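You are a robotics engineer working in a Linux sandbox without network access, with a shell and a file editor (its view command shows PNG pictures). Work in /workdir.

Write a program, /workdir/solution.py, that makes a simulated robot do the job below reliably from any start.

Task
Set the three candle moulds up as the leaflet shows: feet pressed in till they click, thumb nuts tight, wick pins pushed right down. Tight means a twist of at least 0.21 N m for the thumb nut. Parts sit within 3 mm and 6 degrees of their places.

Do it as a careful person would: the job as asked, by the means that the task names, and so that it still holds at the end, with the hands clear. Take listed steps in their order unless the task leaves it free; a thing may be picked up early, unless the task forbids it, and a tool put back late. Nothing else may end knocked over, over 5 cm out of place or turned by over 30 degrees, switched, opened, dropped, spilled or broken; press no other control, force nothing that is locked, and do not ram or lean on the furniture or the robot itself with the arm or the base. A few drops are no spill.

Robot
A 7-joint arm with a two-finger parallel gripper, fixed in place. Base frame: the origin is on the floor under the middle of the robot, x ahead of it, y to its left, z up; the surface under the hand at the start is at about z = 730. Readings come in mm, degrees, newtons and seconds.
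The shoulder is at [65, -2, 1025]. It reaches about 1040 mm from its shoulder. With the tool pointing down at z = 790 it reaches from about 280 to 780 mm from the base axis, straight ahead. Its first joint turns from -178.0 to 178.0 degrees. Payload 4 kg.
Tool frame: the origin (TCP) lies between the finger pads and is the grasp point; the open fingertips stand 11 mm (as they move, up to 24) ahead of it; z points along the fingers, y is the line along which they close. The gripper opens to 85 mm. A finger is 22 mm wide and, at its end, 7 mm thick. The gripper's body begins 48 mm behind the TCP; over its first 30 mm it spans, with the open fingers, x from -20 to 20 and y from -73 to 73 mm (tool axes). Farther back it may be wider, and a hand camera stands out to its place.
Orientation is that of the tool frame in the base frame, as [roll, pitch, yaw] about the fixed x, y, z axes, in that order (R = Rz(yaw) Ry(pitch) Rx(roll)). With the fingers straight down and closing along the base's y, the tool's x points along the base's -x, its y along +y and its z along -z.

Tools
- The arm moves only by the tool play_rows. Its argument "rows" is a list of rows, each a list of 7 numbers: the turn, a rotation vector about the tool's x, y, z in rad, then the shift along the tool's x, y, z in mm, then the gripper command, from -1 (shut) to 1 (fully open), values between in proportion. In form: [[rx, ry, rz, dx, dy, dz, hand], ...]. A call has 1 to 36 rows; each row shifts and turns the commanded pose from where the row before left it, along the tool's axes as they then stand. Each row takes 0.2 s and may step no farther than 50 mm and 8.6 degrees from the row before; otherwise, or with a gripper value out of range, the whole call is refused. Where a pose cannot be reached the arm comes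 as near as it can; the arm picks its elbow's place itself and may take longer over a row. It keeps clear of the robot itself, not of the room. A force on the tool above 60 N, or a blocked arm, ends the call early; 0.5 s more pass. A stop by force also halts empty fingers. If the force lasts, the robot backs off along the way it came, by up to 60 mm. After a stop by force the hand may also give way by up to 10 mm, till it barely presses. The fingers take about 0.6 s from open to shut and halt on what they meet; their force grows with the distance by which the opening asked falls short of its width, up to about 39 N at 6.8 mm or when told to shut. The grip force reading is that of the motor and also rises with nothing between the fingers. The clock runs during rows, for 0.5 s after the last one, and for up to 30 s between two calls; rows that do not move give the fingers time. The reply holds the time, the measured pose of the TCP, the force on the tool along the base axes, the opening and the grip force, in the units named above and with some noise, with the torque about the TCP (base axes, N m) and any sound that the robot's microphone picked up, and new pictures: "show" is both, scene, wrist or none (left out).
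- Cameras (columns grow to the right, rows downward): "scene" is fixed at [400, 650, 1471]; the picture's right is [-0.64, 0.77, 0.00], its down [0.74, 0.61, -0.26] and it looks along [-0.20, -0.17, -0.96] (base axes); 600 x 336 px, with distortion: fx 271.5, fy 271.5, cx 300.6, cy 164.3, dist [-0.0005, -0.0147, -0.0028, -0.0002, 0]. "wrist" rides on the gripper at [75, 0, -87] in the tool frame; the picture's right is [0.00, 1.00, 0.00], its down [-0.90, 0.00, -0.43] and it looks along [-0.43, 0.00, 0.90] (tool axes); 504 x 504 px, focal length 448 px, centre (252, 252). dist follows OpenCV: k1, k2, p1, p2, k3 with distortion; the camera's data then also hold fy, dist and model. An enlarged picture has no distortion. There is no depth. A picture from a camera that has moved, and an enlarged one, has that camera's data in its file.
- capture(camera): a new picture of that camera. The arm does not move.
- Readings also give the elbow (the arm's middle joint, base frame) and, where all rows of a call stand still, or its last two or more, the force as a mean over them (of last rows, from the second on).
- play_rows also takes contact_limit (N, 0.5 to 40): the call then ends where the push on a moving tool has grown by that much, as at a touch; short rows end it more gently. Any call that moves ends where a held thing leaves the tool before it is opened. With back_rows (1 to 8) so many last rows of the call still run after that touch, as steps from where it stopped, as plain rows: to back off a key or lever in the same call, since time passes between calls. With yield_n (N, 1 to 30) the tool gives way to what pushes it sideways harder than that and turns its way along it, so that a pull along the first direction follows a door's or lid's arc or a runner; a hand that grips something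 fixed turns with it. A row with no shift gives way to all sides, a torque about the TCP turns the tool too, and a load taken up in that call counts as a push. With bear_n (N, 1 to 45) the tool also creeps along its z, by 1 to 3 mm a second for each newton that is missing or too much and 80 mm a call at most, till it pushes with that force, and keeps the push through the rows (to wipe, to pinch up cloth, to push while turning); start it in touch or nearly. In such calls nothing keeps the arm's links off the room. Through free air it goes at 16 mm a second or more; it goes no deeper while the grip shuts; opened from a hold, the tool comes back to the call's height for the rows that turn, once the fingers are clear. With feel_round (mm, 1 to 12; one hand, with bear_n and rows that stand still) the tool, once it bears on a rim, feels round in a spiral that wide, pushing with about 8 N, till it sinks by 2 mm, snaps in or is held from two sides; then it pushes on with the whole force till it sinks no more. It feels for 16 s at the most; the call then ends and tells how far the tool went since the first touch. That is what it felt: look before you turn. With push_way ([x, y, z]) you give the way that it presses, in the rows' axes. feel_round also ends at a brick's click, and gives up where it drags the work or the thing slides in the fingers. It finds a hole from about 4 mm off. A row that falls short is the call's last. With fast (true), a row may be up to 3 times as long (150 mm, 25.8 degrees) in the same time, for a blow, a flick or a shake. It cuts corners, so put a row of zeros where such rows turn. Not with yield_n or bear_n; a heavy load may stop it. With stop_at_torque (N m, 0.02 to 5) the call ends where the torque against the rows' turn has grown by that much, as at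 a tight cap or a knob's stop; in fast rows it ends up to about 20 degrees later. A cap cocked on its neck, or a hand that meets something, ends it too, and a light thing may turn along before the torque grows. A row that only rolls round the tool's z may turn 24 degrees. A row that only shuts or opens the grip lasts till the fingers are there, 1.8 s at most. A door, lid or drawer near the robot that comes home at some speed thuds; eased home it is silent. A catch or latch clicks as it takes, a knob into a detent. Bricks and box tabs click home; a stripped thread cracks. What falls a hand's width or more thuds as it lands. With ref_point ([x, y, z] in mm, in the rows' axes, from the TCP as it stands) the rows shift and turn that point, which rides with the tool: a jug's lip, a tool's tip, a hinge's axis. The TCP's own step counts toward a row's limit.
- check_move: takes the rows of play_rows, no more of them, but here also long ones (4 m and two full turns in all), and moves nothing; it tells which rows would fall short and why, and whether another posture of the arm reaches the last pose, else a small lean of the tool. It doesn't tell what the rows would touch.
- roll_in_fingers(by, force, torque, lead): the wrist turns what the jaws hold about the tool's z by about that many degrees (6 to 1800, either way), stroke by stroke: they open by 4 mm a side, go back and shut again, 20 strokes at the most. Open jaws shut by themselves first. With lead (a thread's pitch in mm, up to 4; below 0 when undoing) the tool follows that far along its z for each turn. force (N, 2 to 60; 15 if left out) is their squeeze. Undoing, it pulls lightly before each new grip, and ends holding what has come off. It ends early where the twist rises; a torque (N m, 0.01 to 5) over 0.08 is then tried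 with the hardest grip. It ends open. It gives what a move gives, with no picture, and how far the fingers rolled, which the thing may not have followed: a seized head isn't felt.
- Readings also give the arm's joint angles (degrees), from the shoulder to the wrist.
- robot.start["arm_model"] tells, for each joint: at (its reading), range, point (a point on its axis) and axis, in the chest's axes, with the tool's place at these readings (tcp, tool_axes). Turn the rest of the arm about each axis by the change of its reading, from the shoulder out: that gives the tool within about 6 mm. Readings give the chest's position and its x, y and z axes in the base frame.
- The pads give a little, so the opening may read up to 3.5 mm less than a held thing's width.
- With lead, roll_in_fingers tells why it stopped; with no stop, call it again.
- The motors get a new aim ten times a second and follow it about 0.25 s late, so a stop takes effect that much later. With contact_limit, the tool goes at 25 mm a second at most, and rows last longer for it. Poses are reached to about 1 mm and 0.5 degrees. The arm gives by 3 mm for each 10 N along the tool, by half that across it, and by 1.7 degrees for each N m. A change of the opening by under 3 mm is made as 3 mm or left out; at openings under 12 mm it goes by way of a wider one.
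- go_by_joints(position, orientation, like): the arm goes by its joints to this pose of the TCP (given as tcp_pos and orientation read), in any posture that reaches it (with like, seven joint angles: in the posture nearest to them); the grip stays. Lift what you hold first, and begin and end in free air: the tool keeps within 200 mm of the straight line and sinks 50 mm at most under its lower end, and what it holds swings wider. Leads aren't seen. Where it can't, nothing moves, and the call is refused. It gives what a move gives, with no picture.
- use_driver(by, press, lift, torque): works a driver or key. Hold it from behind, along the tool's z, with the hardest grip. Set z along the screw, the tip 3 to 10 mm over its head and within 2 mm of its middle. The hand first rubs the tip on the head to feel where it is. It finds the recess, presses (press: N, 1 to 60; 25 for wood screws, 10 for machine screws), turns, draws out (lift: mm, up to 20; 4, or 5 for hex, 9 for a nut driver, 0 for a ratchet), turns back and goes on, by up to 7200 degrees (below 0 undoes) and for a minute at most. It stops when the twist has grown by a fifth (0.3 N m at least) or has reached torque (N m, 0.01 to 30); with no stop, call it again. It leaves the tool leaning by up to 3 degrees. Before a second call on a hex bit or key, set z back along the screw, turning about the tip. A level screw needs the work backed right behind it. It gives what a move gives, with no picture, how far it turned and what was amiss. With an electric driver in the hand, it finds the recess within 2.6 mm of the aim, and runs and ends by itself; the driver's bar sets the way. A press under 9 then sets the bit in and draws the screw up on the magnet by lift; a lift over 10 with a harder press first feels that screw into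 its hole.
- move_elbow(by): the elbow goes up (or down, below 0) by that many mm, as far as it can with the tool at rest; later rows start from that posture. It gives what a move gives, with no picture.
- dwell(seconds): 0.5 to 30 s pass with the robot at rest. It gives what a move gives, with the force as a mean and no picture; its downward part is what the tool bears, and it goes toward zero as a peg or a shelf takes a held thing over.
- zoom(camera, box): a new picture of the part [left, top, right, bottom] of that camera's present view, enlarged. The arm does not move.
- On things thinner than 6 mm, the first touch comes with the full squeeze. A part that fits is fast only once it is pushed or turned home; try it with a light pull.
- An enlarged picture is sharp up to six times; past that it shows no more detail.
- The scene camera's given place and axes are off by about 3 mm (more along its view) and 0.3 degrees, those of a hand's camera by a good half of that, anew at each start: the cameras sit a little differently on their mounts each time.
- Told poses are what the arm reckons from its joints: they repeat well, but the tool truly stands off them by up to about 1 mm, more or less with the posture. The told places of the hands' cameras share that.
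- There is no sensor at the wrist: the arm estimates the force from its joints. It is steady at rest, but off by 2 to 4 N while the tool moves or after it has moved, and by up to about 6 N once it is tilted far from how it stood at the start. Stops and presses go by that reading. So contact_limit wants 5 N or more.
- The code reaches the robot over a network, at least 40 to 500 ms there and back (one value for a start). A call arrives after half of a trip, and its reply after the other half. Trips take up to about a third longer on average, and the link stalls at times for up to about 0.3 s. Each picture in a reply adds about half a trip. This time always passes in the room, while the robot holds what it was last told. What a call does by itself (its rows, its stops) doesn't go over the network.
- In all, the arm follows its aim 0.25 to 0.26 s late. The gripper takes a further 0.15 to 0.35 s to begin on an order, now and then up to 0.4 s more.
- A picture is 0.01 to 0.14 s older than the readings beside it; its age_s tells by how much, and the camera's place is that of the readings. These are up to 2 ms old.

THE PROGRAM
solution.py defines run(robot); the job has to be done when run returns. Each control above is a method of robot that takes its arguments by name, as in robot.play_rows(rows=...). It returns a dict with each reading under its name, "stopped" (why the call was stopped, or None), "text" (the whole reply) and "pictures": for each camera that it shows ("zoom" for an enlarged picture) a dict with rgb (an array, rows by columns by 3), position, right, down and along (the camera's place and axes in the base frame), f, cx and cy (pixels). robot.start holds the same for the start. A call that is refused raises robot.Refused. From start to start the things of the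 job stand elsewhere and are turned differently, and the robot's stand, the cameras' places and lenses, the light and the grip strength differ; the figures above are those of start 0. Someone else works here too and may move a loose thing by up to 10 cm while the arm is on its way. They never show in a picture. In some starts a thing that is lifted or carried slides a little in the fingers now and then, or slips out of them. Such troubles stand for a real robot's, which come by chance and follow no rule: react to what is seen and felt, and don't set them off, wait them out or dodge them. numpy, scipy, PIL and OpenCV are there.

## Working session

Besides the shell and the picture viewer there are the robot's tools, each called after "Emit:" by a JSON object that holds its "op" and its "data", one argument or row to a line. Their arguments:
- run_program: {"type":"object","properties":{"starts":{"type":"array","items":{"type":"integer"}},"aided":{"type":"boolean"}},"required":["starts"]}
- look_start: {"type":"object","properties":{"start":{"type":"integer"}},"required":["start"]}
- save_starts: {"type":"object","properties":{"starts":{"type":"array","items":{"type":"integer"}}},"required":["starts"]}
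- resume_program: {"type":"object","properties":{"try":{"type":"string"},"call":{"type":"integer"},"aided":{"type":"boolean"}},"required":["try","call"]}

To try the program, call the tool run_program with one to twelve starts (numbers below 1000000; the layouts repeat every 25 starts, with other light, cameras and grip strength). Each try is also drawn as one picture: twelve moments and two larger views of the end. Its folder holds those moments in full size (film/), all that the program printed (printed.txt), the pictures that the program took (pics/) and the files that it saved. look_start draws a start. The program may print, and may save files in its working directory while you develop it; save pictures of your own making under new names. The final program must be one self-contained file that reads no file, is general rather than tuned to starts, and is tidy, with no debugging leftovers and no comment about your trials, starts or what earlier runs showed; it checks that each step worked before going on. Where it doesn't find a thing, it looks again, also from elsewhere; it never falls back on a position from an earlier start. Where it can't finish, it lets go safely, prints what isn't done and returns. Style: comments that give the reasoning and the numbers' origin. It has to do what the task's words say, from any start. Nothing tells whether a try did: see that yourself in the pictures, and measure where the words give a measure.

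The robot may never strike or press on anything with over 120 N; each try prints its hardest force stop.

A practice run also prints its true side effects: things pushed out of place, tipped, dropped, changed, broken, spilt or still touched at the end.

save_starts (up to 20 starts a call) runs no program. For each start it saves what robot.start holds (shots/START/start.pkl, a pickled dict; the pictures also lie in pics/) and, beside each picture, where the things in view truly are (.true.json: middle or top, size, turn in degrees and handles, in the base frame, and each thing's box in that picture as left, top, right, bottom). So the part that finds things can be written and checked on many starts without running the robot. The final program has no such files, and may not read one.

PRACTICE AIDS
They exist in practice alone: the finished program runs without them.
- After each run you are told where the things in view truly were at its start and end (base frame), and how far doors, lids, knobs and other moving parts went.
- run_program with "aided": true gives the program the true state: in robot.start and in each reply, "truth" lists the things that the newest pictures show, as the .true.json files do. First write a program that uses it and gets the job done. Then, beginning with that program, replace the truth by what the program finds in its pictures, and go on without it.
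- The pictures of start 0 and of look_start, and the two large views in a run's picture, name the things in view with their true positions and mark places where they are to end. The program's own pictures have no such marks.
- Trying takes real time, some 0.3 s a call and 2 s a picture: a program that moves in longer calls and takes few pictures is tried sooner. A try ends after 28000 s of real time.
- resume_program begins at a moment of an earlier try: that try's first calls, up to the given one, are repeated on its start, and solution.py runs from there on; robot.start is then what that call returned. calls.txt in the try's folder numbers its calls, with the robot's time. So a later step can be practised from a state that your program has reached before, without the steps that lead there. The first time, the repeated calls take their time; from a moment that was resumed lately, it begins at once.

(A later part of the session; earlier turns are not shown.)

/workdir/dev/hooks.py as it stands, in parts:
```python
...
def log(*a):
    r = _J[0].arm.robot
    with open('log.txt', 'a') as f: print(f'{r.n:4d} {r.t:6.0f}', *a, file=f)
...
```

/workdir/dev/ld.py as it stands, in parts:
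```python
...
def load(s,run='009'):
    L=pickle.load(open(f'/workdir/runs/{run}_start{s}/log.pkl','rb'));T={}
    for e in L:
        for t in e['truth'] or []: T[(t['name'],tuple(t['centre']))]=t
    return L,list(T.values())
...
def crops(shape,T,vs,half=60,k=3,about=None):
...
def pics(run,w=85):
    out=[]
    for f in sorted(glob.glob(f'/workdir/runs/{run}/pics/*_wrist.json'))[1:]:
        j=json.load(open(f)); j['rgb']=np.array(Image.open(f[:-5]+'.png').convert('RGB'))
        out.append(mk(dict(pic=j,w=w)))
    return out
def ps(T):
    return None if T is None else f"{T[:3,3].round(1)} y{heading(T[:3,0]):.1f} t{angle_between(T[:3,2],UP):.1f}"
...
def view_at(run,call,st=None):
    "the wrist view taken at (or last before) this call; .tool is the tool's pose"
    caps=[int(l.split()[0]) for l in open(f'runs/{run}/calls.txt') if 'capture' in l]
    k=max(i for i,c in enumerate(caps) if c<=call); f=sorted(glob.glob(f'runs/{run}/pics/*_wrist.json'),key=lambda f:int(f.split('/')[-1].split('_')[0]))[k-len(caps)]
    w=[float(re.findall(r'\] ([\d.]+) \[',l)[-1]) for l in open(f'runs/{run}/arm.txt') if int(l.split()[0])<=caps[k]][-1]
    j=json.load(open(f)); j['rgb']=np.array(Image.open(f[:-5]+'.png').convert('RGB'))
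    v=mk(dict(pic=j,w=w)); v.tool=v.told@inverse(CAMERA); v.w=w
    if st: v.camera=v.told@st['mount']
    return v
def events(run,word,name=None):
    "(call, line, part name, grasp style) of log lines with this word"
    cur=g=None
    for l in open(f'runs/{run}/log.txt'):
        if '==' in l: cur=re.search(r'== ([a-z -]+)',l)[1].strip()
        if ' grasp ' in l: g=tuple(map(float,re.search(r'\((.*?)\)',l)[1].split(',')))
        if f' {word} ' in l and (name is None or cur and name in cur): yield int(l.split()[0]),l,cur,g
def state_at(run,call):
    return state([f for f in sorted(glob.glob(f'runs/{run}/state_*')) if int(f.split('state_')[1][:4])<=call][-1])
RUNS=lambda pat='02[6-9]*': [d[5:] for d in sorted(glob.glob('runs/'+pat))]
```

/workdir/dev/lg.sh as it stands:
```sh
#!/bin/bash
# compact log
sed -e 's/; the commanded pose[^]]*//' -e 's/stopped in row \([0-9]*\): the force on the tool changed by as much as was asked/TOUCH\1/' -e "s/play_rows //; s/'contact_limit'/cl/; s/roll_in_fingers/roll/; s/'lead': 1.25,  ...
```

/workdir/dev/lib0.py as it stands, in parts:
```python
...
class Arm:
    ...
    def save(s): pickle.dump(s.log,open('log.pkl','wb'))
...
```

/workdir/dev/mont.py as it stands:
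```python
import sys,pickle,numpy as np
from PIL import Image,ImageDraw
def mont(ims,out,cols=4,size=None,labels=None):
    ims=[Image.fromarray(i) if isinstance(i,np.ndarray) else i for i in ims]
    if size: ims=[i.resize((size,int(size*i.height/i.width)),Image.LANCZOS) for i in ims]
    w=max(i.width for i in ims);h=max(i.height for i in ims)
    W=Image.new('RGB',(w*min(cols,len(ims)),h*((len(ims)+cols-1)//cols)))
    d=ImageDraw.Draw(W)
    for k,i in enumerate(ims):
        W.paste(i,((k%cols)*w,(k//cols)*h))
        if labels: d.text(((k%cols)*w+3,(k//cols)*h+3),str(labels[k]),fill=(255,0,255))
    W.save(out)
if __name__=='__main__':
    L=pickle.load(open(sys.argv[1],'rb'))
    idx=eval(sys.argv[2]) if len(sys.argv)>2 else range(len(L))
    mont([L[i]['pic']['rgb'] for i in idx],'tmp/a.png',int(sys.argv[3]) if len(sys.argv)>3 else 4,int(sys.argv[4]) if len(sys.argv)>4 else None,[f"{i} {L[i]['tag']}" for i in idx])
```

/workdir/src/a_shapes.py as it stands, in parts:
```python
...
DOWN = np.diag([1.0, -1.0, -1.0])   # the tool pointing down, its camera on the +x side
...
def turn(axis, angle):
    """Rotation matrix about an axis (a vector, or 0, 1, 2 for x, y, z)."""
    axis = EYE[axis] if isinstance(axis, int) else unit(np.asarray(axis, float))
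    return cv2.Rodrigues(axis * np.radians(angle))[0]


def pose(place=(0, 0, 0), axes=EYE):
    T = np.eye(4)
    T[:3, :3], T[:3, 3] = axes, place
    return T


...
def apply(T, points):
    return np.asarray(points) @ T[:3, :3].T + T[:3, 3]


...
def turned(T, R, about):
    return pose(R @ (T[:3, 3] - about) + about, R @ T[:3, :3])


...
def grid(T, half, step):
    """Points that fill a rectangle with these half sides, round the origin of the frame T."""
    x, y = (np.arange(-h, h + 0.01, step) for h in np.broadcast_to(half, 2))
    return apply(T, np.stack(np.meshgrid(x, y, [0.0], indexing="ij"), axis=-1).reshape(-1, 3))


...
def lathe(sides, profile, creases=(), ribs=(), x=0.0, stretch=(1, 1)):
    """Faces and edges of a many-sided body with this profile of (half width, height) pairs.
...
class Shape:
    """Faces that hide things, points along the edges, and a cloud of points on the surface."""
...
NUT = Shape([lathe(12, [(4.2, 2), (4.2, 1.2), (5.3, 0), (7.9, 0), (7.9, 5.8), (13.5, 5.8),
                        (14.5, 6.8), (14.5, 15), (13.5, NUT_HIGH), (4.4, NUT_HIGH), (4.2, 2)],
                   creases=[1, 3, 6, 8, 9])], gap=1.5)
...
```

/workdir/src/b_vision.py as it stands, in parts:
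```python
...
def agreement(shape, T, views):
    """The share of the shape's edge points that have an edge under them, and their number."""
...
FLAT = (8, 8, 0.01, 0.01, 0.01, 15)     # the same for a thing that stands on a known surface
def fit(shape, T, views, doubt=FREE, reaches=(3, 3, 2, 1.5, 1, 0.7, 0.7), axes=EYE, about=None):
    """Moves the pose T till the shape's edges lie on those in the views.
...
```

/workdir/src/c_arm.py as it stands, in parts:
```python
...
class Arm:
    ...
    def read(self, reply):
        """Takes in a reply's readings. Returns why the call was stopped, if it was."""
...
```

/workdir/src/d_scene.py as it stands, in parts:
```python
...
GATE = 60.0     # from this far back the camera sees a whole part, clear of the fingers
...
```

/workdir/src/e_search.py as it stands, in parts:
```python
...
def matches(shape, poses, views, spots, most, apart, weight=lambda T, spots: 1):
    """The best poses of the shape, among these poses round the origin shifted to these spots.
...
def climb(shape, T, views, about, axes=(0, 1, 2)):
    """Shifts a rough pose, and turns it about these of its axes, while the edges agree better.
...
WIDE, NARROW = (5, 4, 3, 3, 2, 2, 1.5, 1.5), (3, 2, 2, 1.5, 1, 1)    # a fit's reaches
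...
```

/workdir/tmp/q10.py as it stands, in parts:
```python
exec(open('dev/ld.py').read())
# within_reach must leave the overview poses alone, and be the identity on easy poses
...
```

```bash
cd /workdir && sed -n 112,275p src/a_shapes.py && sed -n 1,196p src/e_search.py
```

```text
TABLE_Z = 730.0
BOARD_THICK = 9.0
BOARD_Z = TABLE_Z + BOARD_THICK
BOARD_HALF = np.array([290.0, 170.0])
PLATE_HALF = np.array([137.0, 39.8])
PLATE_THICK = 12.0
SEAT_HIGH = 6.0
FLANGE_HIGH = 17.0
FOOT_HIGH = 28.0
TUBE_LONG = 80.0
POST_X = 124.0
POST_TOP = 140.3
BRIDGE_THICK = 14.0
BRIDGE_Z = PLATE_THICK + FLANGE_HIGH + TUBE_LONG    # the bridge lies on the tubes
NUT_HIGH = 16.0
THREAD_LEAD = 1.25                                  # the posts are M8
THREAD_RUN = 7.4                                    # a nut's way to the bridge, by counting turns
PIN_ROD = 100.0
PIN_LONG = 121.0
HOLDER_HIGH = 40.0
HOLDER_PLACE = (0, 134, BOARD_THICK)                # the pins' holder is fixed to the board
HOLDER_HOLES = (-60, 0, 60)
ROUND = 32                                          # sides that stand for a circle

# For each mould: its sides, half its flange's width, and its seat's place along the plate.
MOULDS = {"square": (4, 24.5, -75.0), "round": (ROUND, 27.0, 0.0), "six-sided": (6, 26.5, 75.0)}


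def lathe(sides, profile, creases=(), ribs=(), x=0.0, stretch=(1, 1)):
    """Faces and edges of a many-sided body with this profile of (half width, height) pairs.

    The rings listed in creases, and the corners along the stretches listed in ribs, always show
    in a picture. Other edges have too little contrast, and count only where they form an outline.
    """
    a = 2 * np.pi * (np.arange(sides) + (0.5 if sides % 4 == 0 else 0)) / sides
    ring = np.c_[np.cos(a), np.sin(a)] / np.cos(np.pi / sides) * stretch
    V = np.array([np.c_[ring * r + [x, 0], np.full(sides, z)] for r, z in profile])
    W = np.roll(V, -1, axis=1)
    faces = np.stack([V[:-1], W[:-1], W[1:], V[1:]], axis=2)
    N = unit(np.cross(faces[:, :, 2] - faces[:, :, 0], faces[:, :, 3] - faces[:, :, 1]))
    edges = [(V[i, k], W[i, k], N[i - 1, k], N[i, k], i in creases)
             for i in range(1, len(profile) - 1) for k in range(sides)]
    edges += [(V[i, k], V[i + 1, k], N[i, k - 1], N[i, k], i in ribs and sides <= 6)
              for i in range(len(profile) - 1) for k in range(sides)]
    return faces.reshape(-1, 4, 3), [e for e in edges if e[2] @ e[3] < 0.9999]


def block(half, high, **marks):
    return lathe(4, [(0, 0), (1, 0), (1, high), (0, high)], stretch=half, **marks)


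def hole(radius, x, z, side):
    """The mouth of a hole in a face at height z that looks up (side 1) or down (side -1)."""
    profile = [(radius + 0.1, z), (radius, z), (radius, z - 0.1 * side)][::side]
    return lathe(16, profile, creases=[1], x=x)


def face_points(face, gap):
    a, b, c, d = face
    u = np.linspace(0, 1, 2 + int(max(np.linalg.norm([b - a, c - d], axis=1)) / gap))[:, None, None]
    v = np.linspace(0, 1, 2 + int(np.linalg.norm(d - a) / gap))[:, None]
    return ((a + u * (b - a)) * (1 - v) + (d + u * (c - d)) * v).reshape(-1, 3)


def thinned(points, cell):
    """One point for each cube of this size: the one farthest out from the points' middle."""
    points = points[np.argsort(-np.linalg.norm(points - points.mean(axis=0), axis=1))]
    return points[np.unique(np.round(points / cell), axis=0, return_index=True)[1]]


class Shape:
    """Faces that hide things, points along the edges, and a cloud of points on the surface."""

    def __init__(self, pieces, gap=2.0):
        self.pieces = pieces
        self.faces = np.concatenate([faces for faces, _ in pieces])
        a, b, n1, n2, crease = map(np.array, zip(*[e for _, edges in pieces for e in edges]))
        counts = np.maximum(1, np.round(np.linalg.norm(b - a, axis=1) / gap)).astype(int)
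        i = np.repeat(np.arange(len(a)), counts)
        t = np.concatenate([(np.arange(n) + 0.5) / n for n in counts])
        self.points = a[i] + t[:, None] * (b - a)[i]
        self.tangents, self.crease = unit(b - a)[i], crease[i]
        self.normals = n1[i], n2[i]
        corners = self.faces.reshape(-1, 3)
        self.low, self.high = corners.min(axis=0), corners.max(axis=0)
        self.middle = (self.low + self.high) / 2
        self.radius = np.linalg.norm(corners - self.middle, axis=1).max()
        self.cloud = thinned(np.concatenate([face_points(face, 3) for face in self.faces]), 4)


def joined(members):
    """One shape made of several, each given with its pose."""
    return Shape([(apply(T, faces), [(*apply(T, [a, b]), T[:3, :3] @ n1, T[:3, :3] @ n2, crease)
                                     for a, b, n1, n2, crease in edges])
                  for shape, T in members for faces, edges in shape.pieces], gap=2.5)


def foot_shape(sides, r):
    spigot = r - 6.5
    return Shape([lathe(sides, [(0, 0), (r - 0.8, 0), (r, 0.8), (r, FLANGE_HIGH),
                                (spigot, FLANGE_HIGH), (spigot, 23.9), (spigot - 2.5, FOOT_HIGH),
                                (12, FOOT_HIGH), (2.55, 16.6), (2.55, 0), (3, 0)],
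                        creases=[3, 4, 6, 7, 8, 9], ribs=[2])])


def tube_shape(sides, r):
    outer, inner = r - 3, r - 6
    return Shape([lathe(sides, [(inner, 1), (inner, 0), (outer, 0), (outer, TUBE_LONG),
                                (inner, TUBE_LONG), (inner, 1)], creases=[1, 2, 3, 4], ribs=[2])])


def plate_shape():
    """The base plate with its three seats and two posts."""
    z, top = PLATE_THICK, PLATE_THICK + SEAT_HIGH
    seats = [lathe(sides, [(r + 4, z), (r + 3.6, z), (r + 3.6, top), (r + 3.1, top),
                           (r + 0.6, top - 2.3), (r + 0.6, z), (r, z)], creases=[1, 5], x=x)
             for sides, r, x in MOULDS.values()]
    posts = [lathe(16, [(3.85, z), (3.85, POST_TOP - 0.9), (3, POST_TOP), (0, POST_TOP)],
                   creases=[2], x=x) for x in (-POST_X, POST_X)]
    return Shape(seats + posts + [block(PLATE_HALF, z - 0.5)], gap=3)


def bridge_shape():
    holes = [(4.25, -POST_X), (4.25, POST_X)] + [(2.1, x) for _, _, x in MOULDS.values()]
    return Shape([block((137.5, 12), BRIDGE_THICK, creases=[1, 2])]
                 + [hole(r, x, z, side) for r, x in holes
                    for z, side in ((BRIDGE_THICK, 1), (0, -1))], gap=3)


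PLATE = plate_shape()
BRIDGE = bridge_shape()
BOARD = Shape([block(BOARD_HALF, BOARD_THICK)], gap=8)
HOLDER = Shape([block((85, 15), HOLDER_HIGH)], gap=3)
NUT = Shape([lathe(12, [(4.2, 2), (4.2, 1.2), (5.3, 0), (7.9, 0), (7.9, 5.8), (13.5, 5.8),
                        (14.5, 6.8), (14.5, 15), (13.5, NUT_HIGH), (4.4, NUT_HIGH), (4.2, 2)],
                   creases=[1, 3, 6, 8, 9])], gap=1.5)
PIN_HEAD = Shape([lathe(24, [(2, PIN_ROD), (5.8, PIN_ROD), (7.4, 101), (7.4, 116.5), (5, PIN_LONG),
                             (0, PIN_LONG)], creases=[4])])
PIN = Shape(PIN_HEAD.pieces + [lathe(24, [(0, 0), (0.5, 0), (2, 5), (2, PIN_ROD)])])


# ------------------------------------------------------------------------------------------------
# Finding things whose place isn't known
# ------------------------------------------------------------------------------------------------

def sweep(shape, T, views, shifts):
    """How well the edges' directions agree with the shape at T, for each of many shifts of it."""
    total, count = np.zeros(len(shifts)), np.zeros(len(shifts))
    for view in views:
        i, _, normals = outline(shape, T, view, clip=False)
        some = np.linspace(0, len(i) - 1, min(80, len(i))).astype(int)
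        R, (nx, ny) = view.camera[:3, :3], normals[some].T.astype(np.float32)
        q = (((apply(T, shape.points[i[some]]) - view.eye) @ R).astype(np.float32)
             + (shifts @ R).astype(np.float32)[:, None])
        at = q[..., :2] * (view.f / np.maximum(q[..., 2:], 1)) + view.centre.astype(np.float32)
        field = sample(view.directions(apply(T, shape.middle)), at)
        total += field[..., 0] @ (nx * nx - ny * ny) + field[..., 1] @ (2 * nx * ny)
        count += sample(view.clear, at).mean(axis=1)
    # Half a view's worth of misses is added, so that a scrap at a picture's edge can't win.
    return total / 80 / (count + 0.5)


def matches(shape, poses, views, spots, most, apart, weight=lambda T, spots: 1):
    """The best poses of the shape, among these poses round the origin shifted to these spots.

    The outline depends on where a thing is seen from, so it is drawn anew for each 120 mm square.
    """
    if not len(spots):
        return []
    scores, which = np.zeros(len(spots)), np.zeros(len(spots), int)
    squares = np.unique((spots[:, :2] - spots[:, :2].min(axis=0)) // 120, axis=0,
                        return_inverse=True)[1].ravel()
    for square in np.unique(squares):
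        i = np.flatnonzero(squares == square)
        middle = spots[i].mean(axis=0)
        seeing = [view for view in views if view.sees(spots[i]).any()]
        table = np.array([sweep(shape, shifted(T, middle), seeing, spots[i] - middle)
                          * weight(T, spots[i]) for T in poses])
        scores[i], which[i] = table.max(axis=0), table.argmax(axis=0)
    found = []
    while len(found) < most and scores.max() > 0:
        best = scores.argmax()
        found.append(shifted(poses[which[best]], spots[best]))
        scores[np.linalg.norm(spots - spots[best], axis=1) < apart] = 0
    return found


NUDGES = np.array(list(itertools.product(np.arange(-3, 3.1, 1.5), repeat=3)))


def climb(shape, T, views, about, axes=(0, 1, 2)):
    """Shifts a rough pose, and turns it about these of its axes, while the edges agree better.

    A fit alone may take a thin rim's inner edge for the outer one; this is too coarse for that.
    """
    best = 0
    for step in (7, 3.5):
        angle = np.degrees(step / shape.radius)
        spins = [EYE] + [turn(T[:3, axis], way * angle) for axis in axes for way in (-1, 1)]
        for _ in range(6):
            poses = [turned(T, R, apply(T, about)) for R in spins]
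            table = np.array([sweep(shape, A, views, NUDGES) for A in poses])
            if table.max() < best + 0.005:
                break
            spin, nudge = np.unravel_index(table.argmax(), table.shape)
            best, T = table.max(), shifted(poses[spin], NUDGES[nudge])
    return T


def slid(T, views):
    """The bridge's long edges fit anywhere along it. This finds where its holes and ends do too.

    One near view shows no end and can't tell one hole from the next, 75 mm on.
    """
    most = 105 if len(views) > 1 else 36
    return max((T @ pose([x, 0, 0]) for x in np.arange(-most, most + 1, 1.5)),
               key=lambda A: agreement(BRIDGE, A, views)[0])


WIDE, NARROW = (5, 4, 3, 3, 2, 2, 1.5, 1.5), (3, 2, 2, 1.5, 1, 1)    # a fit's reaches


def find_flat(shape, views, spots, yaws):
    """Looks for the plate or the board on these spots. Returns the best fit's merit and pose."""
    poses = [pose(axes=turn(2, yaw)) for yaw in yaws]
    found = [(0, None)]
    for T in matches(shape, poses, views, spots, 3, 20):
        for yaw in (0, 180):    # end for end they look nearly the same, so both ways are fitted
            A = climb(shape, T @ pose(axes=turn(2, yaw)), views, (0, 0, 0), axes=[2])
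            A = fit(shape, A, views, (8, 8, 3, 0.01, 0.01, 15), WIDE)
            share, count = agreement(shape, A, views)
            found.append((share * min(count / 350, 1), levelled(A, T[2, 3])))
    return max(found, key=first)


def calibrate(survey, close, plate):
    """The error of the camera's mount, and the plate's pose.

    close holds four views of the plate with the hand turned by quarters. Each alone puts the plate
    off its place by the mount's error, which turns with the hand; so their mean is a good start.
    """
    views, seeming = survey + close, []
    for view in views:
        view.camera = view.told
    for view in close:
        found = matches(PLATE, [pose(axes=plate[:3, :3])], [view], grid(plate, 14, 2), 1, 20)
        T = climb(PLATE, found[0] if found else plate, [view], (0, 0, 0), axes=[2])
        seeming.append(fit(PLATE, T, [view], (8, 8, 3, 0.01, 0.01, 5), WIDE))
    plate = levelled(np.mean(seeming, axis=0), BOARD_Z)
    mount = pose(np.mean([(plate - T)[:3, 3] @ view.told[:3, :3]
                          for T, view in zip(seeming, close)], axis=0))
    moved = np.r_[mount[:3, 3], 0, 0, 0]
    # The mount is off by about 2 mm and 0.2 degrees. The plate lies level, on the board.
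    prior = np.diag(1 / np.r_[[2.0] * 3, [0.004] * 3, 9, 9, 0.1, 1e-4, 1e-4, 0.1] ** 2)
    for reach in (3, 2, 2, 1.5, 1, 0.7, 0.7):
        above = plate[2, 3] - BOARD_Z
        matrix, vector = prior.copy(), -prior @ np.r_[moved, 0, 0, above, 0, 0, 0]
        for view in views:
            view.camera = view.told @ mount
            rows, misses, weights, _ = edge_equations(PLATE, plate, view, reach, plate[:3, 3])
            spin = rows[:, 3:] + np.cross(plate[:3, 3] - view.eye, rows[:, :3])
            R = view.camera[:3, :3]
            rows = np.c_[-rows[:, :3] @ R, -spin @ R, rows]
            matrix += rows.T @ (rows * weights[:, None])
            vector += rows.T @ (weights * misses)
        step = np.linalg.solve(matrix, vector)
        moved += step[:6]
        mount = mount @ pose(step[:3], cv2.Rodrigues(step[3:6])[0])
        plate = shifted(turned(plate, cv2.Rodrigues(step[9:])[0], plate[:3, 3]), step[6:9])
    return mount, plate


def lying(part, tilts, step):
    """Poses of a part that touch the level z = 0, with the place to hold it over the origin.

    From one to the next, no point of the part moves much farther than step.
    """
    shape, hold = part.shape, part.hold
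    coarse = np.degrees(step / np.linalg.norm(shape.cloud - hold, axis=1).max())
    spin = np.degrees(step / np.linalg.norm(shape.cloud[:, :2], axis=1).max())
    for tilt in tilts:
        rolls = np.arange(0, 360 / part.sides, spin)
        yaws = np.arange(0, 360, coarse / max(np.sin(np.radians(tilt)), 1e-3))
        if part.kind == "bridge":
            yaws, rolls = np.arange(0, 360 if tilt else 180, spin), [0]
        elif tilt == 90:    # on its side it lies on a face, and a tube has two like ends
            yaws, rolls = yaws[yaws < (180 if part.kind == "tube" else 360)], [0]
        for yaw, roll in itertools.product(yaws, rolls):
            yield rested(part, turn(2, yaw) @ turn(0, tilt) @ turn(2, roll))


def colour_share(part, view, scene):
    """A picture of how far each pixel's surroundings have the part's colour."""
    tint = view.tint - scene.grey
    if part.tint is None:   # metal is as grey as the board, but lighter or darker in most places
        mask = (np.linalg.norm(tint, axis=2) < 0.3) & (abs(shade(view, scene) - 1) > 0.2)
        return cv2.GaussianBlur(mask.astype(np.float32), (0, 0), 12)
    along, across = tint @ unit(part.tint), tint @ unit(part.tint[::-1] * [1, -1])
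    mask = (along > 0.6 * np.linalg.norm(part.tint)) & (abs(across) < 0.55 * along)
    if np.linalg.norm(part.tint) < 0.5:     # bright light washes a pale part out to white
        mask |= view.smooth.max(axis=2) > 245
    return cv2.GaussianBlur(mask.astype(np.float32), (0, 0), 3)


def usual_tint(views, points):
    return np.median(np.concatenate([pick_up(view.tint, view.project(points))[view.sees(points)]
                                     for view in views]), axis=0)


def shade(view, scene):
    """Where a pixel has the tint of the board or table behind it, its brightness against theirs."""
    if view.shade is None:
        rows, columns = np.indices(view.clear.shape)
        rays = np.dstack([columns - view.centre[0], rows - view.centre[1],
                          np.full(rows.shape, view.f)]) @ view.camera[:3, :3].T
        hits = view.eye + rays * (BOARD_Z - view.eye[2]) / rays[..., 2:]
        outside = (abs(apply(inverse(scene.board), hits)[..., :2]) - BOARD_HALF).max(axis=2)
        light, view.shade = view.smooth.sum(axis=2), np.full(rows.shape, np.inf)
        for area, tint in ((outside < 6, scene.grey), (outside > -6, scene.table_tint)):
            alike = area & (np.linalg.norm(view.tint - tint, axis=2) < 0.17) & (view.clear > 0)
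            if alike.any():
                view.shade[alike] = light[alike] / np.median(light[alike])
    return view.shade


def stands_out(points, views, scene):
    """The share of these points that don't look like bare ground: over half for a real part."""
    shades = np.concatenate([pick_up(shade(view, scene), view.project(points[view.sees(points)]))
                             for view in views])
    return ((shades < 0.75) | (shades > 1.3)).sum() / max(len(shades), 1)


SURE, GOOD, LIKELY = 0.68, 0.6, 0.46    # merits of a fit
```

```bash
cd /workdir && grep -l "tilt 180" runs/*/log.txt | while read f; do echo $f $(grep -c "gate thumb nut.*tilt 180" $f) $(grep -c "gate .* foot.*tilt 180" $f); done; grep -h "find thumb nut" runs/*/log.txt | grep -E "\], (17[0-9]|180)\)" | wc -l; grep -c "thumb nut slipped" runs/*/log.txt | grep -v ":0"
```

```text
runs/047_start204/log.txt 2 0
runs/047_start211/log.txt 2 0
runs/058_start260/log.txt 12 0
32
runs/027_start107/log.txt:1
runs/028_start115/log.txt:1
runs/028_start123/log.txt:1
runs/028_start124/log.txt:1
runs/029_start124/log.txt:1
runs/047_start204/log.txt:1
runs/047_start211/log.txt:1
runs/047_start216/log.txt:2
runs/047_start221/log.txt:1
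runs/047_start227/log.txt:1
runs/047_start237/log.txt:1
runs/058_start260/log.txt:1
```

```bash
cd /workdir && cat > tmp/n1.py <<'EOF'
exec(open('dev/ld.py').read())
import os
data=[]
for run in RUNS('0[2-5]*'):
    if int(run[:3])<26 or not os.path.exists(f'runs/{run}/log.txt') or not os.path.exists(f'runs/{run}/calls.txt') or not glob.glob(f'runs/{run}/pics/*_wrist.json'): continue
    try:
        for call,l,cur,g in events(run,'gate thumb nut'):
            m=float(re.search(r'thumb nut (-?[\d.]+)',l)[1])
            if m<0.45: continue
            tilt=float(re.search(r'tilt ([\d.]+)',l)[1])
            sc,st=state_at(run,call)
            v=view_at(run,call,st)
            data.append(dict(run=run,call=call,m=m,tilt=tilt,g=g,rgb=v.rgb,told=v.told,camera=v.camera,tool=v.tool,w=v.w,f=v.f,centre=v.centre))
    except Exception as e: print(run,repr(e))
print(len(data))
pickle.dump(data,open('tmp/nutgates.pkl','wb'))
EOF
time python tmp/n1.py; sed -n 1,135p src/d_scene.py
```

```text
269


# ------------------------------------------------------------------------------------------------
# The parts, the free space, and plans that keep to it
# ------------------------------------------------------------------------------------------------

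PLAY = 10.0     # the fingers open this much wider than a part: 5 mm a side, for errors of about 1
GATE = 60.0     # from this far back the camera sees a whole part, clear of the fingers
LIFT = 50.0     # draws a pin out of its holder, which is 40 mm high
ROOMY = 14.0    # the distance kept from things on the way
# What a plan costs at best (see Room.cost), as the fingertips come close to what a part goes on.
USUAL_COST = {"foot": 4, "tube": 3, "bridge": 10, "nut": 4, "pin": 20}
# The tilts at which a part rests. The hand turns it by 110 degrees at the most, so one that is
# upside down goes onto its side first; where there is no room for that, it is moved as it lies.
TILTS = {"foot": (0, 90, 180), "tube": (0, 90), "bridge": (0,), "nut": (0, 90, 180), "pin": (87,)}


class Grasp(NamedTuple):
    T: np.ndarray       # the tool's pose in the part's frame
    width: float
    pitch: float        # against the part's axis
    cost: float
    direct: bool        # whether the part can go into its place with it
    style: tuple        # the same for grasps that differ only by the part's symmetry


class Part:
    """A part of the set: how it looks, how it may be held, and where it belongs and was last seen.

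    tint is its colour against the board's grey (see View.tint); bare metal has none. holds lists
    pairs of a height on its axis that the pads cover, and how far past it the fingertips go. The
    deepest comes first and is much preferred, as a carried part may slide by some millimetres.
    The tool may pitch by up to lean against that axis while the part goes in. The part first
    touches its place, given in the plate's frame, at entry above its final height, and is let go
    at rest above it.
    """

    def __init__(self, name, shape, sides, width, tint, holds, lean, place, entry, rest=0.0):
        self.name, self.shape, self.sides, self.width = name, shape, sides, width
        self.kind = name.split()[-1]
        self.tint = tint and np.array(tint)
        self.holds, self.lean = holds, lean
        self.place, self.entry, self.rest = pose(place), entry, rest
        self.hold = holds[0][0] * UP
        self.box = np.c_[shape.low, shape.high][None]
        self.turns = [pose(axes=turn(2, yaw)) for yaw in np.arange(0, 360, 360 / min(sides, 16))]
        self.ends = [np.eye(4)]     # a tube and the bridge are the same upside down
        if self.kind in ("tube", "bridge"):
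            self.ends.append(turned(np.eye(4), turn(0, 180), shape.middle))
        self.T = None
        self.placed = self.done = False
        self.fast = False           # clicked in or on its thread: a pull would drag the plate along
        self.failed = []            # tool poses from which taking it has gone wrong
        self.moves = 0              # how often it has been set down for a better grip
        self.gap, self.firm = THREAD_RUN, 0     # a nut's way to go, and how often it felt tight

    def like(self, T, other):
        """The pose that looks the same as T and is turned least from the other one."""
        T = min((T @ end @ spin for end in self.ends for spin in self.turns),
                key=lambda A: turn_between(A, other))
        if self.sides == ROUND:
            T = pose(T[:3, 3], swing(other[:3, 2], T[:3, 2]) @ other[:3, :3])
        return T

    @cached_property
    def grasps(self):
        """All ways to bring the pads onto two opposite sides.

        Weak grasps are shallow, near a pad's edge, near the end of a side, or across corners. They
        are for parts that lie badly, and only serve to stand them up; but a pin can't stand, and
        needs little grip.
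        """
        sides = [(0, self.width, 0)]
        if self.sides == 6:
            sides.append((30, self.width / np.cos(np.radians(30)), 0))
        if self.sides <= 4:
            sides += [(0, self.width, way * self.shape.high[0] * 0.6) for way in (-1, 1)]
        grasps = []
        for (angle, width, along), pitch, (rank, (height, bite)), aside in itertools.product(
                sides, np.arange(-180, 180, 7.5), enumerate(self.holds), (0, -6, 6, -9, 9)):
            weak = (width != self.width) + (along != 0) + (bite < 4) + (aside / 6) ** 2
            shallow = rank * (0.5 if self.kind == "tube" else 4)    # a tube has length to spare
            direct = abs(pitch) <= self.lean and (not weak or self.kind == "pin")
            R = turn(2, angle) @ DOWN @ turn(1, pitch)
            T = pose([along, 0, height] + R @ [aside, 0, bite - fingertip(width)], R)
            grasps += [Grasp(spin @ T, width, pitch, shallow + 2 * weak, direct,
                             (angle, pitch, rank, aside, along)) for spin in self.turns]
        return grasps


def rested(part, R):
    """The part turned by R and touching the level z = 0, with its hold over the origin."""
    return pose([*-(R @ part.hold)[:2], -(part.shape.cloud @ R[2]).min()], R)


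def make_parts():
    """The parts in the leaflet's order."""
    red, blue, green = (0.9, -0.15), (-0.45, 0.45), (-0.55, -0.5)
    # Fingers that hold a foot deep can't follow it into its seat: it drops the last few mm.
    feet = [Part(f"{name} foot", foot_shape(sides, r), sides, 2 * r, tint,
                 [(11, 7), (12, 6), (14, 5), (16, 4.5)], 16, (x, 0, PLATE_THICK), SEAT_HIGH, 5.0)
            for (name, (sides, r, x)), tint in zip(MOULDS.items(), (red, blue, green))]
    tubes = [Part(f"{name} tube", tube_shape(sides, r), sides, 2 * r - 6, None,
                  [(60, 10), (68, 10), (48, 10)], 16, (x, 0, PLATE_THICK + FLANGE_HIGH),
                  FOOT_HIGH - FLANGE_HIGH)
             for name, (sides, r, x) in MOULDS.items()]
    bridge = Part("bridge", BRIDGE, 2, 24, (0.12, -0.2), [(8, 5), (10, 3), (11, 2)], 8,
                  (0, 0, BRIDGE_Z), POST_TOP - BRIDGE_Z)
    top = BRIDGE_Z + BRIDGE_THICK
    # A nut slides down its post till the thread takes it.
    nuts = [Part("thumb nut", NUT, 12, 29, (0.1, -0.45), [(10, 6.5), (11, 5), (11, 2.5)], 8,
                 (x, 0, top), POST_TOP - top, 6.8) for x in (-POST_X, POST_X)]
    pins = [Part("wick pin", PIN, ROUND, 14.8, (0.2, -0.2), [(111, 7), (113, 6), (113, 3)], 45,
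                 (x, 0, top - PIN_ROD), PIN_ROD, 4.0) for _, _, x in MOULDS.values()]
    return feet + tubes + [bridge] + nuts + pins


class Scene:
    """What is known to stand where."""

    def __init__(self):
        self.parts = make_parts()
        self.board = self.holder = self.plate = None
        self.grey = self.table_tint = None  # the tints of board and table, in this camera and light
        self.assembly = PLATE               # the plate with the parts that are on it
        self.clutter = np.zeros((0, 3))     # points on things that don't belong to the set

    def of_kind(self, kind):
        return [part for part in self.parts if part.kind == kind]

    def move_plate(self, plate):
        for part in self.parts:
            if part.placed:
                part.T = plate @ inverse(self.plate) @ part.T
        self.plate = plate
real	0m58.471s
user	0m55.620s
sys	0m0.659s
```

```bash
cd /workdir && cat > tmp/n2.py <<'EOF'
exec(open('dev/ld.py').read())
data=pickle.load(open('tmp/nutgates.pkl','rb'))
COLLAR=Shape([lathe(12,[(5.3,0),(7.9,0),(7.9,5.8),(13.5,5.8)],creases=[1,2])],gap=1.5)
COLLAR1=Shape([lathe(12,[(5.3,0),(7.9,0),(7.9,5.8),(13.5,5.8)],creases=[1])],gap=1.5)
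out=[]
ims=[]
for d in data:
    if 20<d['tilt']<160: continue
    sc,st=state_at(d['run'],d['call'])
    v=view_at(d['run'],d['call'],st)
    nut=sc.parts[7]
    # the nut is about GATE+ ahead of the tool
    c=apply(v.tool,[0,0,GATE+10])
    lv=[730,739] if c[2]<800 else [c[2]-10]
    best=(0,None)
    for z in lv:
        spots=grid(pose([*c[:2],z]),20,2)
        for T in matches(NUT,[pose(),pose(axes=turn(2,15))],[v],spots,2,5):
            T=fit(NUT,climb(NUT,T,[v],nut.hold,[2]),[v],FLAT if c[2]<800 else (8,8,4,.01,.01,15),NARROW)
            best=max(best,(agreement(NUT,T,[v])[0],T),key=first)
    s,T=best
    if T is None: continue
    over=turned(T,T[:3,:3]@DOWN@T[:3,:3].T,apply(T,NUT.middle))
    U=fit(NUT,climb(NUT,over,[v],nut.hold,[2]),[v],FLAT if c[2]<800 else (8,8,4,.01,.01,15),NARROW)
    su=agreement(NUT,U,[v])[0]
    ca=agreement(COLLAR,U,[v]); cb=agreement(COLLAR1,U,[v])
    out.append((d['run'],d['call'],d['tilt'],s,su,ca,cb,T,U))
    print(d['run'],d['call'],d['tilt'],f'{s:.2f} {su:.2f} collar {ca[0]:.2f} {ca[1]} {cb[0]:.2f} {cb[1]}',flush=True) if max(ca[0],cb[0])>0.3 or '260' in d['run'] or d['tilt']>90 else None
pickle.dump(out,open('tmp/nutfits.pkl','wb'))
print(len(out),np.percentile([o[5][0] for o in out],[50,80,90]),np.percentile([o[6][0] for o in out],[50,80,90]))
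EOF
time python tmp/n2.py
```

```text
027_start107 355 5.2 0.62 0.63 collar 0.55 62 0.49 47
027_start107 358 0.0 0.73 0.51 collar 0.44 59 0.50 44
029_start117 334 0.0 0.71 0.38 collar 0.30 67 0.31 49
047_start204 387 180.0 0.62 0.47 collar 0.54 67 0.47 49
047_start204 390 180.0 0.63 0.50 collar 0.56 59 0.48 44
047_start211 421 180.0 0.62 0.50 collar 0.63 62 0.51 47
047_start211 424 180.0 0.60 0.70 collar 0.75 59 0.66 44
058_start260 280 0.0 0.70 0.57 collar 0.12 59 0.16 44
058_start260 336 0.0 0.79 0.40 collar 0.06 64 0.04 49
058_start260 353 0.0 0.62 0.72 collar 0.62 64 0.53 49
058_start260 382 180.0 0.68 0.79 collar 0.79 62 0.74 47
058_start260 385 0.0 0.53 0.46 collar 0.42 59 0.30 44
058_start260 388 180.0 0.62 0.76 collar 0.74 62 0.72 47
058_start260 391 0.0 0.71 0.44 collar 0.43 51 0.36 36
058_start260 394 1.5 0.64 0.78 collar 0.71 62 0.68 47
058_start260 423 180.0 0.66 0.76 collar 0.73 64 0.69 49
058_start260 426 0.0 0.52 0.49 collar 0.56 59 0.41 44
058_start260 429 1.7 0.65 0.75 collar 0.74 62 0.70 47
058_start260 458 180.0 0.67 0.78 collar 0.75 64 0.69 49
058_start260 461 0.0 0.53 0.63 collar 0.64 66 0.65 51
058_start260 464 180.0 0.66 0.74 collar 0.71 62 0.66 47
058_start260 467 0.0 0.56 0.41 collar 0.39 59 0.25 44
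058_start260 470 1.5 0.65 0.75 collar 0.71 62 0.64 47
058_start260 479 180.0 0.62 0.69 collar 0.74 62 0.66 44
058_start260 482 0.0 0.54 0.50 collar 0.58 59 0.45 44
058_start260 485 1.3 0.67 0.78 collar 0.79 62 0.77 47
058_start260 514 180.0 0.70 0.79 collar 0.75 64 0.71 49
058_start260 517 0.0 0.72 0.43 collar 0.43 51 0.36 36
058_start260 520 180.0 0.65 0.76 collar 0.82 62 0.77 47
058_start260 523 0.0 0.57 0.42 collar 0.41 59 0.30 44
058_start260 526 0.0 0.64 0.79 collar 0.82 62 0.79 47
058_start260 538 180.0 0.66 0.78 collar 0.64 70 0.62 52
058_start260 541 0.0 0.74 0.41 collar 0.35 51 0.33 36
058_start260 544 180.0 0.65 0.76 collar 0.74 62 0.70 47
058_start260 547 0.0 0.70 0.42 collar 0.41 51 0.33 36
058_start260 550 1.7 0.62 0.80 collar 0.77 62 0.74 47
058_start260 579 1.1 0.62 0.72 collar 0.71 62 0.66 47
058_start260 608 0.7 0.64 0.72 collar 0.63 62 0.57 47
058_start260 624 180.0 0.61 0.70 collar 0.71 62 0.68 47
058_start260 627 180.0 0.44 0.52 collar 0.50 62 0.66 44
058_start260 660 0.0 0.76 0.40 collar 0.05 64 0.06 49
238 [0.07 0.2  0.56] [0.06 0.2  0.5 ]
real	1m14.105s
user	1m12.644s
sys	0m0.877s
```

```bash
cd /workdir && cat > tmp/n3.py <<'EOF'
exec(open('dev/ld.py').read())
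out=pickle.load(open('tmp/nutfits.pkl','rb'))
ims=[]
for run,call,tilt,s,su,ca,cb,T,U in out:
    if (run[-3:],call) in (('107',355),('107',358),('117',334),('204',387),('211',421),('260',353),('260',385),('260',391)):
        sc,st=state_at(run,call); v=view_at(run,call,st)
        print(run,call,ps(T),ps(U))
        ims+=crops(NUT,T,[v],45,4)+crops(NUT,U,[v],45,4)
im=np.vstack([np.hstack(ims[i:i+4]) for i in range(0,len(ims),4)])
Image.fromarray(im).save('tmp/a.png')
EOF
python tmp/n3.py; dev/lg.sh 027_start107 200 | grep -A14 "thumb nut slipped"; sed -n 135,200p src/d_scene.py
```

```text
027_start107 355 [327.1 393.8 733. ] y-22.4 t0.0 [327.2 392.4 750.5] y6.3 t180.0
027_start107 358 [326.9 394.1 733. ] y-22.6 t0.0 [325.3 390.8 746. ] y2.7 t180.0
029_start117 334 [420.1  -2.1 737.5] y-2.6 t0.0 [417.8  -2.  752. ] y20.3 t180.0
047_start204 387 [362.2 263.6 736. ] y40.7 t0.0 [358.1 265.  747.5] y19.7 t180.0
047_start211 421 [327.3 397.  734.5] y0.4 t0.0 [325.9 393.9 747.5] y1.4 t180.0
058_start260 353 [329.  186.1 727. ] y-23.6 t0.0 [326.2 185.9 741.5] y-51.8 t180.0
058_start260 385 [550.9 243.5 859.9] y0.0 t0.0 [550.6 246.7 872.5] y-24.0 t180.0
058_start260 391 [551.1 244.2 858.6] y-0.1 t0.0 [550.6 246.2 871.5] y-3.7 t180.0
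 339 633 !! TROUBLE Trouble(the thumb nut slipped out) check:1201 < travel:1209 < hover:1430 < put_in:1472 < install:1559 < finish:1684 < attend_to:1672
 345 642 find thumb nut 2 [(0.66, [327, 395, 747], 0), (0.6, [327, 395, 747], 0), (0.6, [327, 395, 747], 0), (0.48, [327, 395, 746], 178)] 1s [v51, v52]
 345 642 grasp (15.0, 0.0, 0.0, 0.0) direct lean 0
 348 648 gate thumb nut 0.37 moved [1.4 1. 0. ] tilt 0.0 v53
 352 655 find thumb nut 2 [(0.65, [327, 395, 746], 2), (0.64, [326, 395, 744], 9), (0.63, [327, 394, 747], 0), (0.6, [327, 394, 747], 0)] 1s [v54, v55]
 352 655 grasp (15.0, 0.0, 0.0, 0.0) direct lean 2
 355 661 gate thumb nut 0.47 moved [ 0.1 0.4 -1.2] tilt 5.2 v56
 355 661 grasp (15.0, 0.0, 1.0, 0.0) direct lean 5
 358 665 gate thumb nut 0.54 moved [0.6 0.3 2.6] tilt 0.0 v57
 364 672 took 29.3
 366 676 held [ 0.83 154. ] slid [-1.9 -0.2 4.4] 2.0 [v58]
 370 679 held [ 0.84 153. ] slid [-0.2 -0. 0.3] 0.7 [v59]
 374 682 glide miss [-1.06 -0.25 1.71] 0.26
 375 686 * {cl: 6} [501.3, 245.4, 891.6] F [0.7, 1.3, 0.8] w 29.3 [TOUCH15]
 378 688 inspect -4.39 [ 0.77 147. ] [ 0.2 0.3 -4.4] y30.0 t0.4 v60
        self.plate = plate

    def mark(self, part, placed):
        part.placed = placed
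        self.assembly = joined([(PLATE, np.eye(4))] + [(p.shape, inverse(self.plate) @ p.T)
                                                       for p in self.parts if p.placed])

    def accept(self, part, T):
        """Whether T is the part's place, or a little above it. If so, it now counts as placed."""
        place = part.like(self.plate @ part.place, T)
        *aside, above = apply(inverse(place) @ T, part.hold) - part.hold
        askew = part.kind != "nut" and turn_between(place, T) > 12
        if (askew or np.hypot(*aside) > 2.5 or angle_between(T[:3, 2], UP) > 7
                or not -3 < above < (27 if part.kind == "pin" else part.rest + 2.5)):
            return False
        part.T = levelled(T, place[2, 3] + (max(above, 0) if part.rest else 0))
        self.mark(part, True)
        return True

    def places(self, part):
        """The poses in which a part may be let go."""
        return [shifted(self.plate @ part.place @ spin, part.rest * UP) for spin in part.turns]

    def haunts(self, part):
        """Poses in which to look for a part first: the last one known, and the holder's holes."""
        poses = [] if part.T is None else [part.T]
        if part.kind == "pin":
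            others = [pin.T for pin in self.of_kind("pin") if pin is not part and pin.T is not None]
            holes = [self.holder @ pose([x, 0, 0]) for x in HOLDER_HOLES]
            poses += [hole for hole in holes if all(distance(hole, T) > 20 for T in others)]
        return poses

    def things(self, without=None):
        things = [(PLATE, self.plate), (HOLDER, self.holder)]
        things += [(part.shape, part.T) for part in self.parts if part is not without]
        return [(shape, T) for shape, T in things if T is not None]

    def faces(self, without=None):
        return np.concatenate([apply(T, shape.faces) for shape, T in self.things(without)])

    def ground(self, points, border=0.0):
        """The height of the table, the board or the seats' rims under these points."""
        height = np.full(len(points), TABLE_Z)
        for T, half, high in ((self.board, BOARD_HALF, BOARD_THICK),
                              (self.plate, PLATE_HALF, PLATE_THICK + SEAT_HIGH)):
            if T is not None:
                over = (abs(apply(inverse(T), points)[:, :2]) < half + border).all(axis=1)
                height[over] = T[2, 3] + high
        return height

    def tops(self, points, part):
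        """The height at which a part would come to lie at these points, on whatever is there."""
        cloud = np.concatenate([apply(T, shape.cloud) for shape, T in self.things(part)
                                if shape is not PLATE])
        under = cKDTree(cloud[:, :2]).query_ball_point(points[:, :2], part.width / 3)
        return np.array([cloud[i, 2].max(initial=z) for i, z in zip(under, self.ground(points))])


class Room:
    """The free space, as it is with one part taken out."""

    def __init__(self, scene, without=None):
        self.scene = scene
        points = np.concatenate([apply(T, shape.cloud) for shape, T in scene.things(without)]
                                + [scene.clutter])
        self.points = points[points[:, 2] > scene.ground(points, 1) + 1]
```

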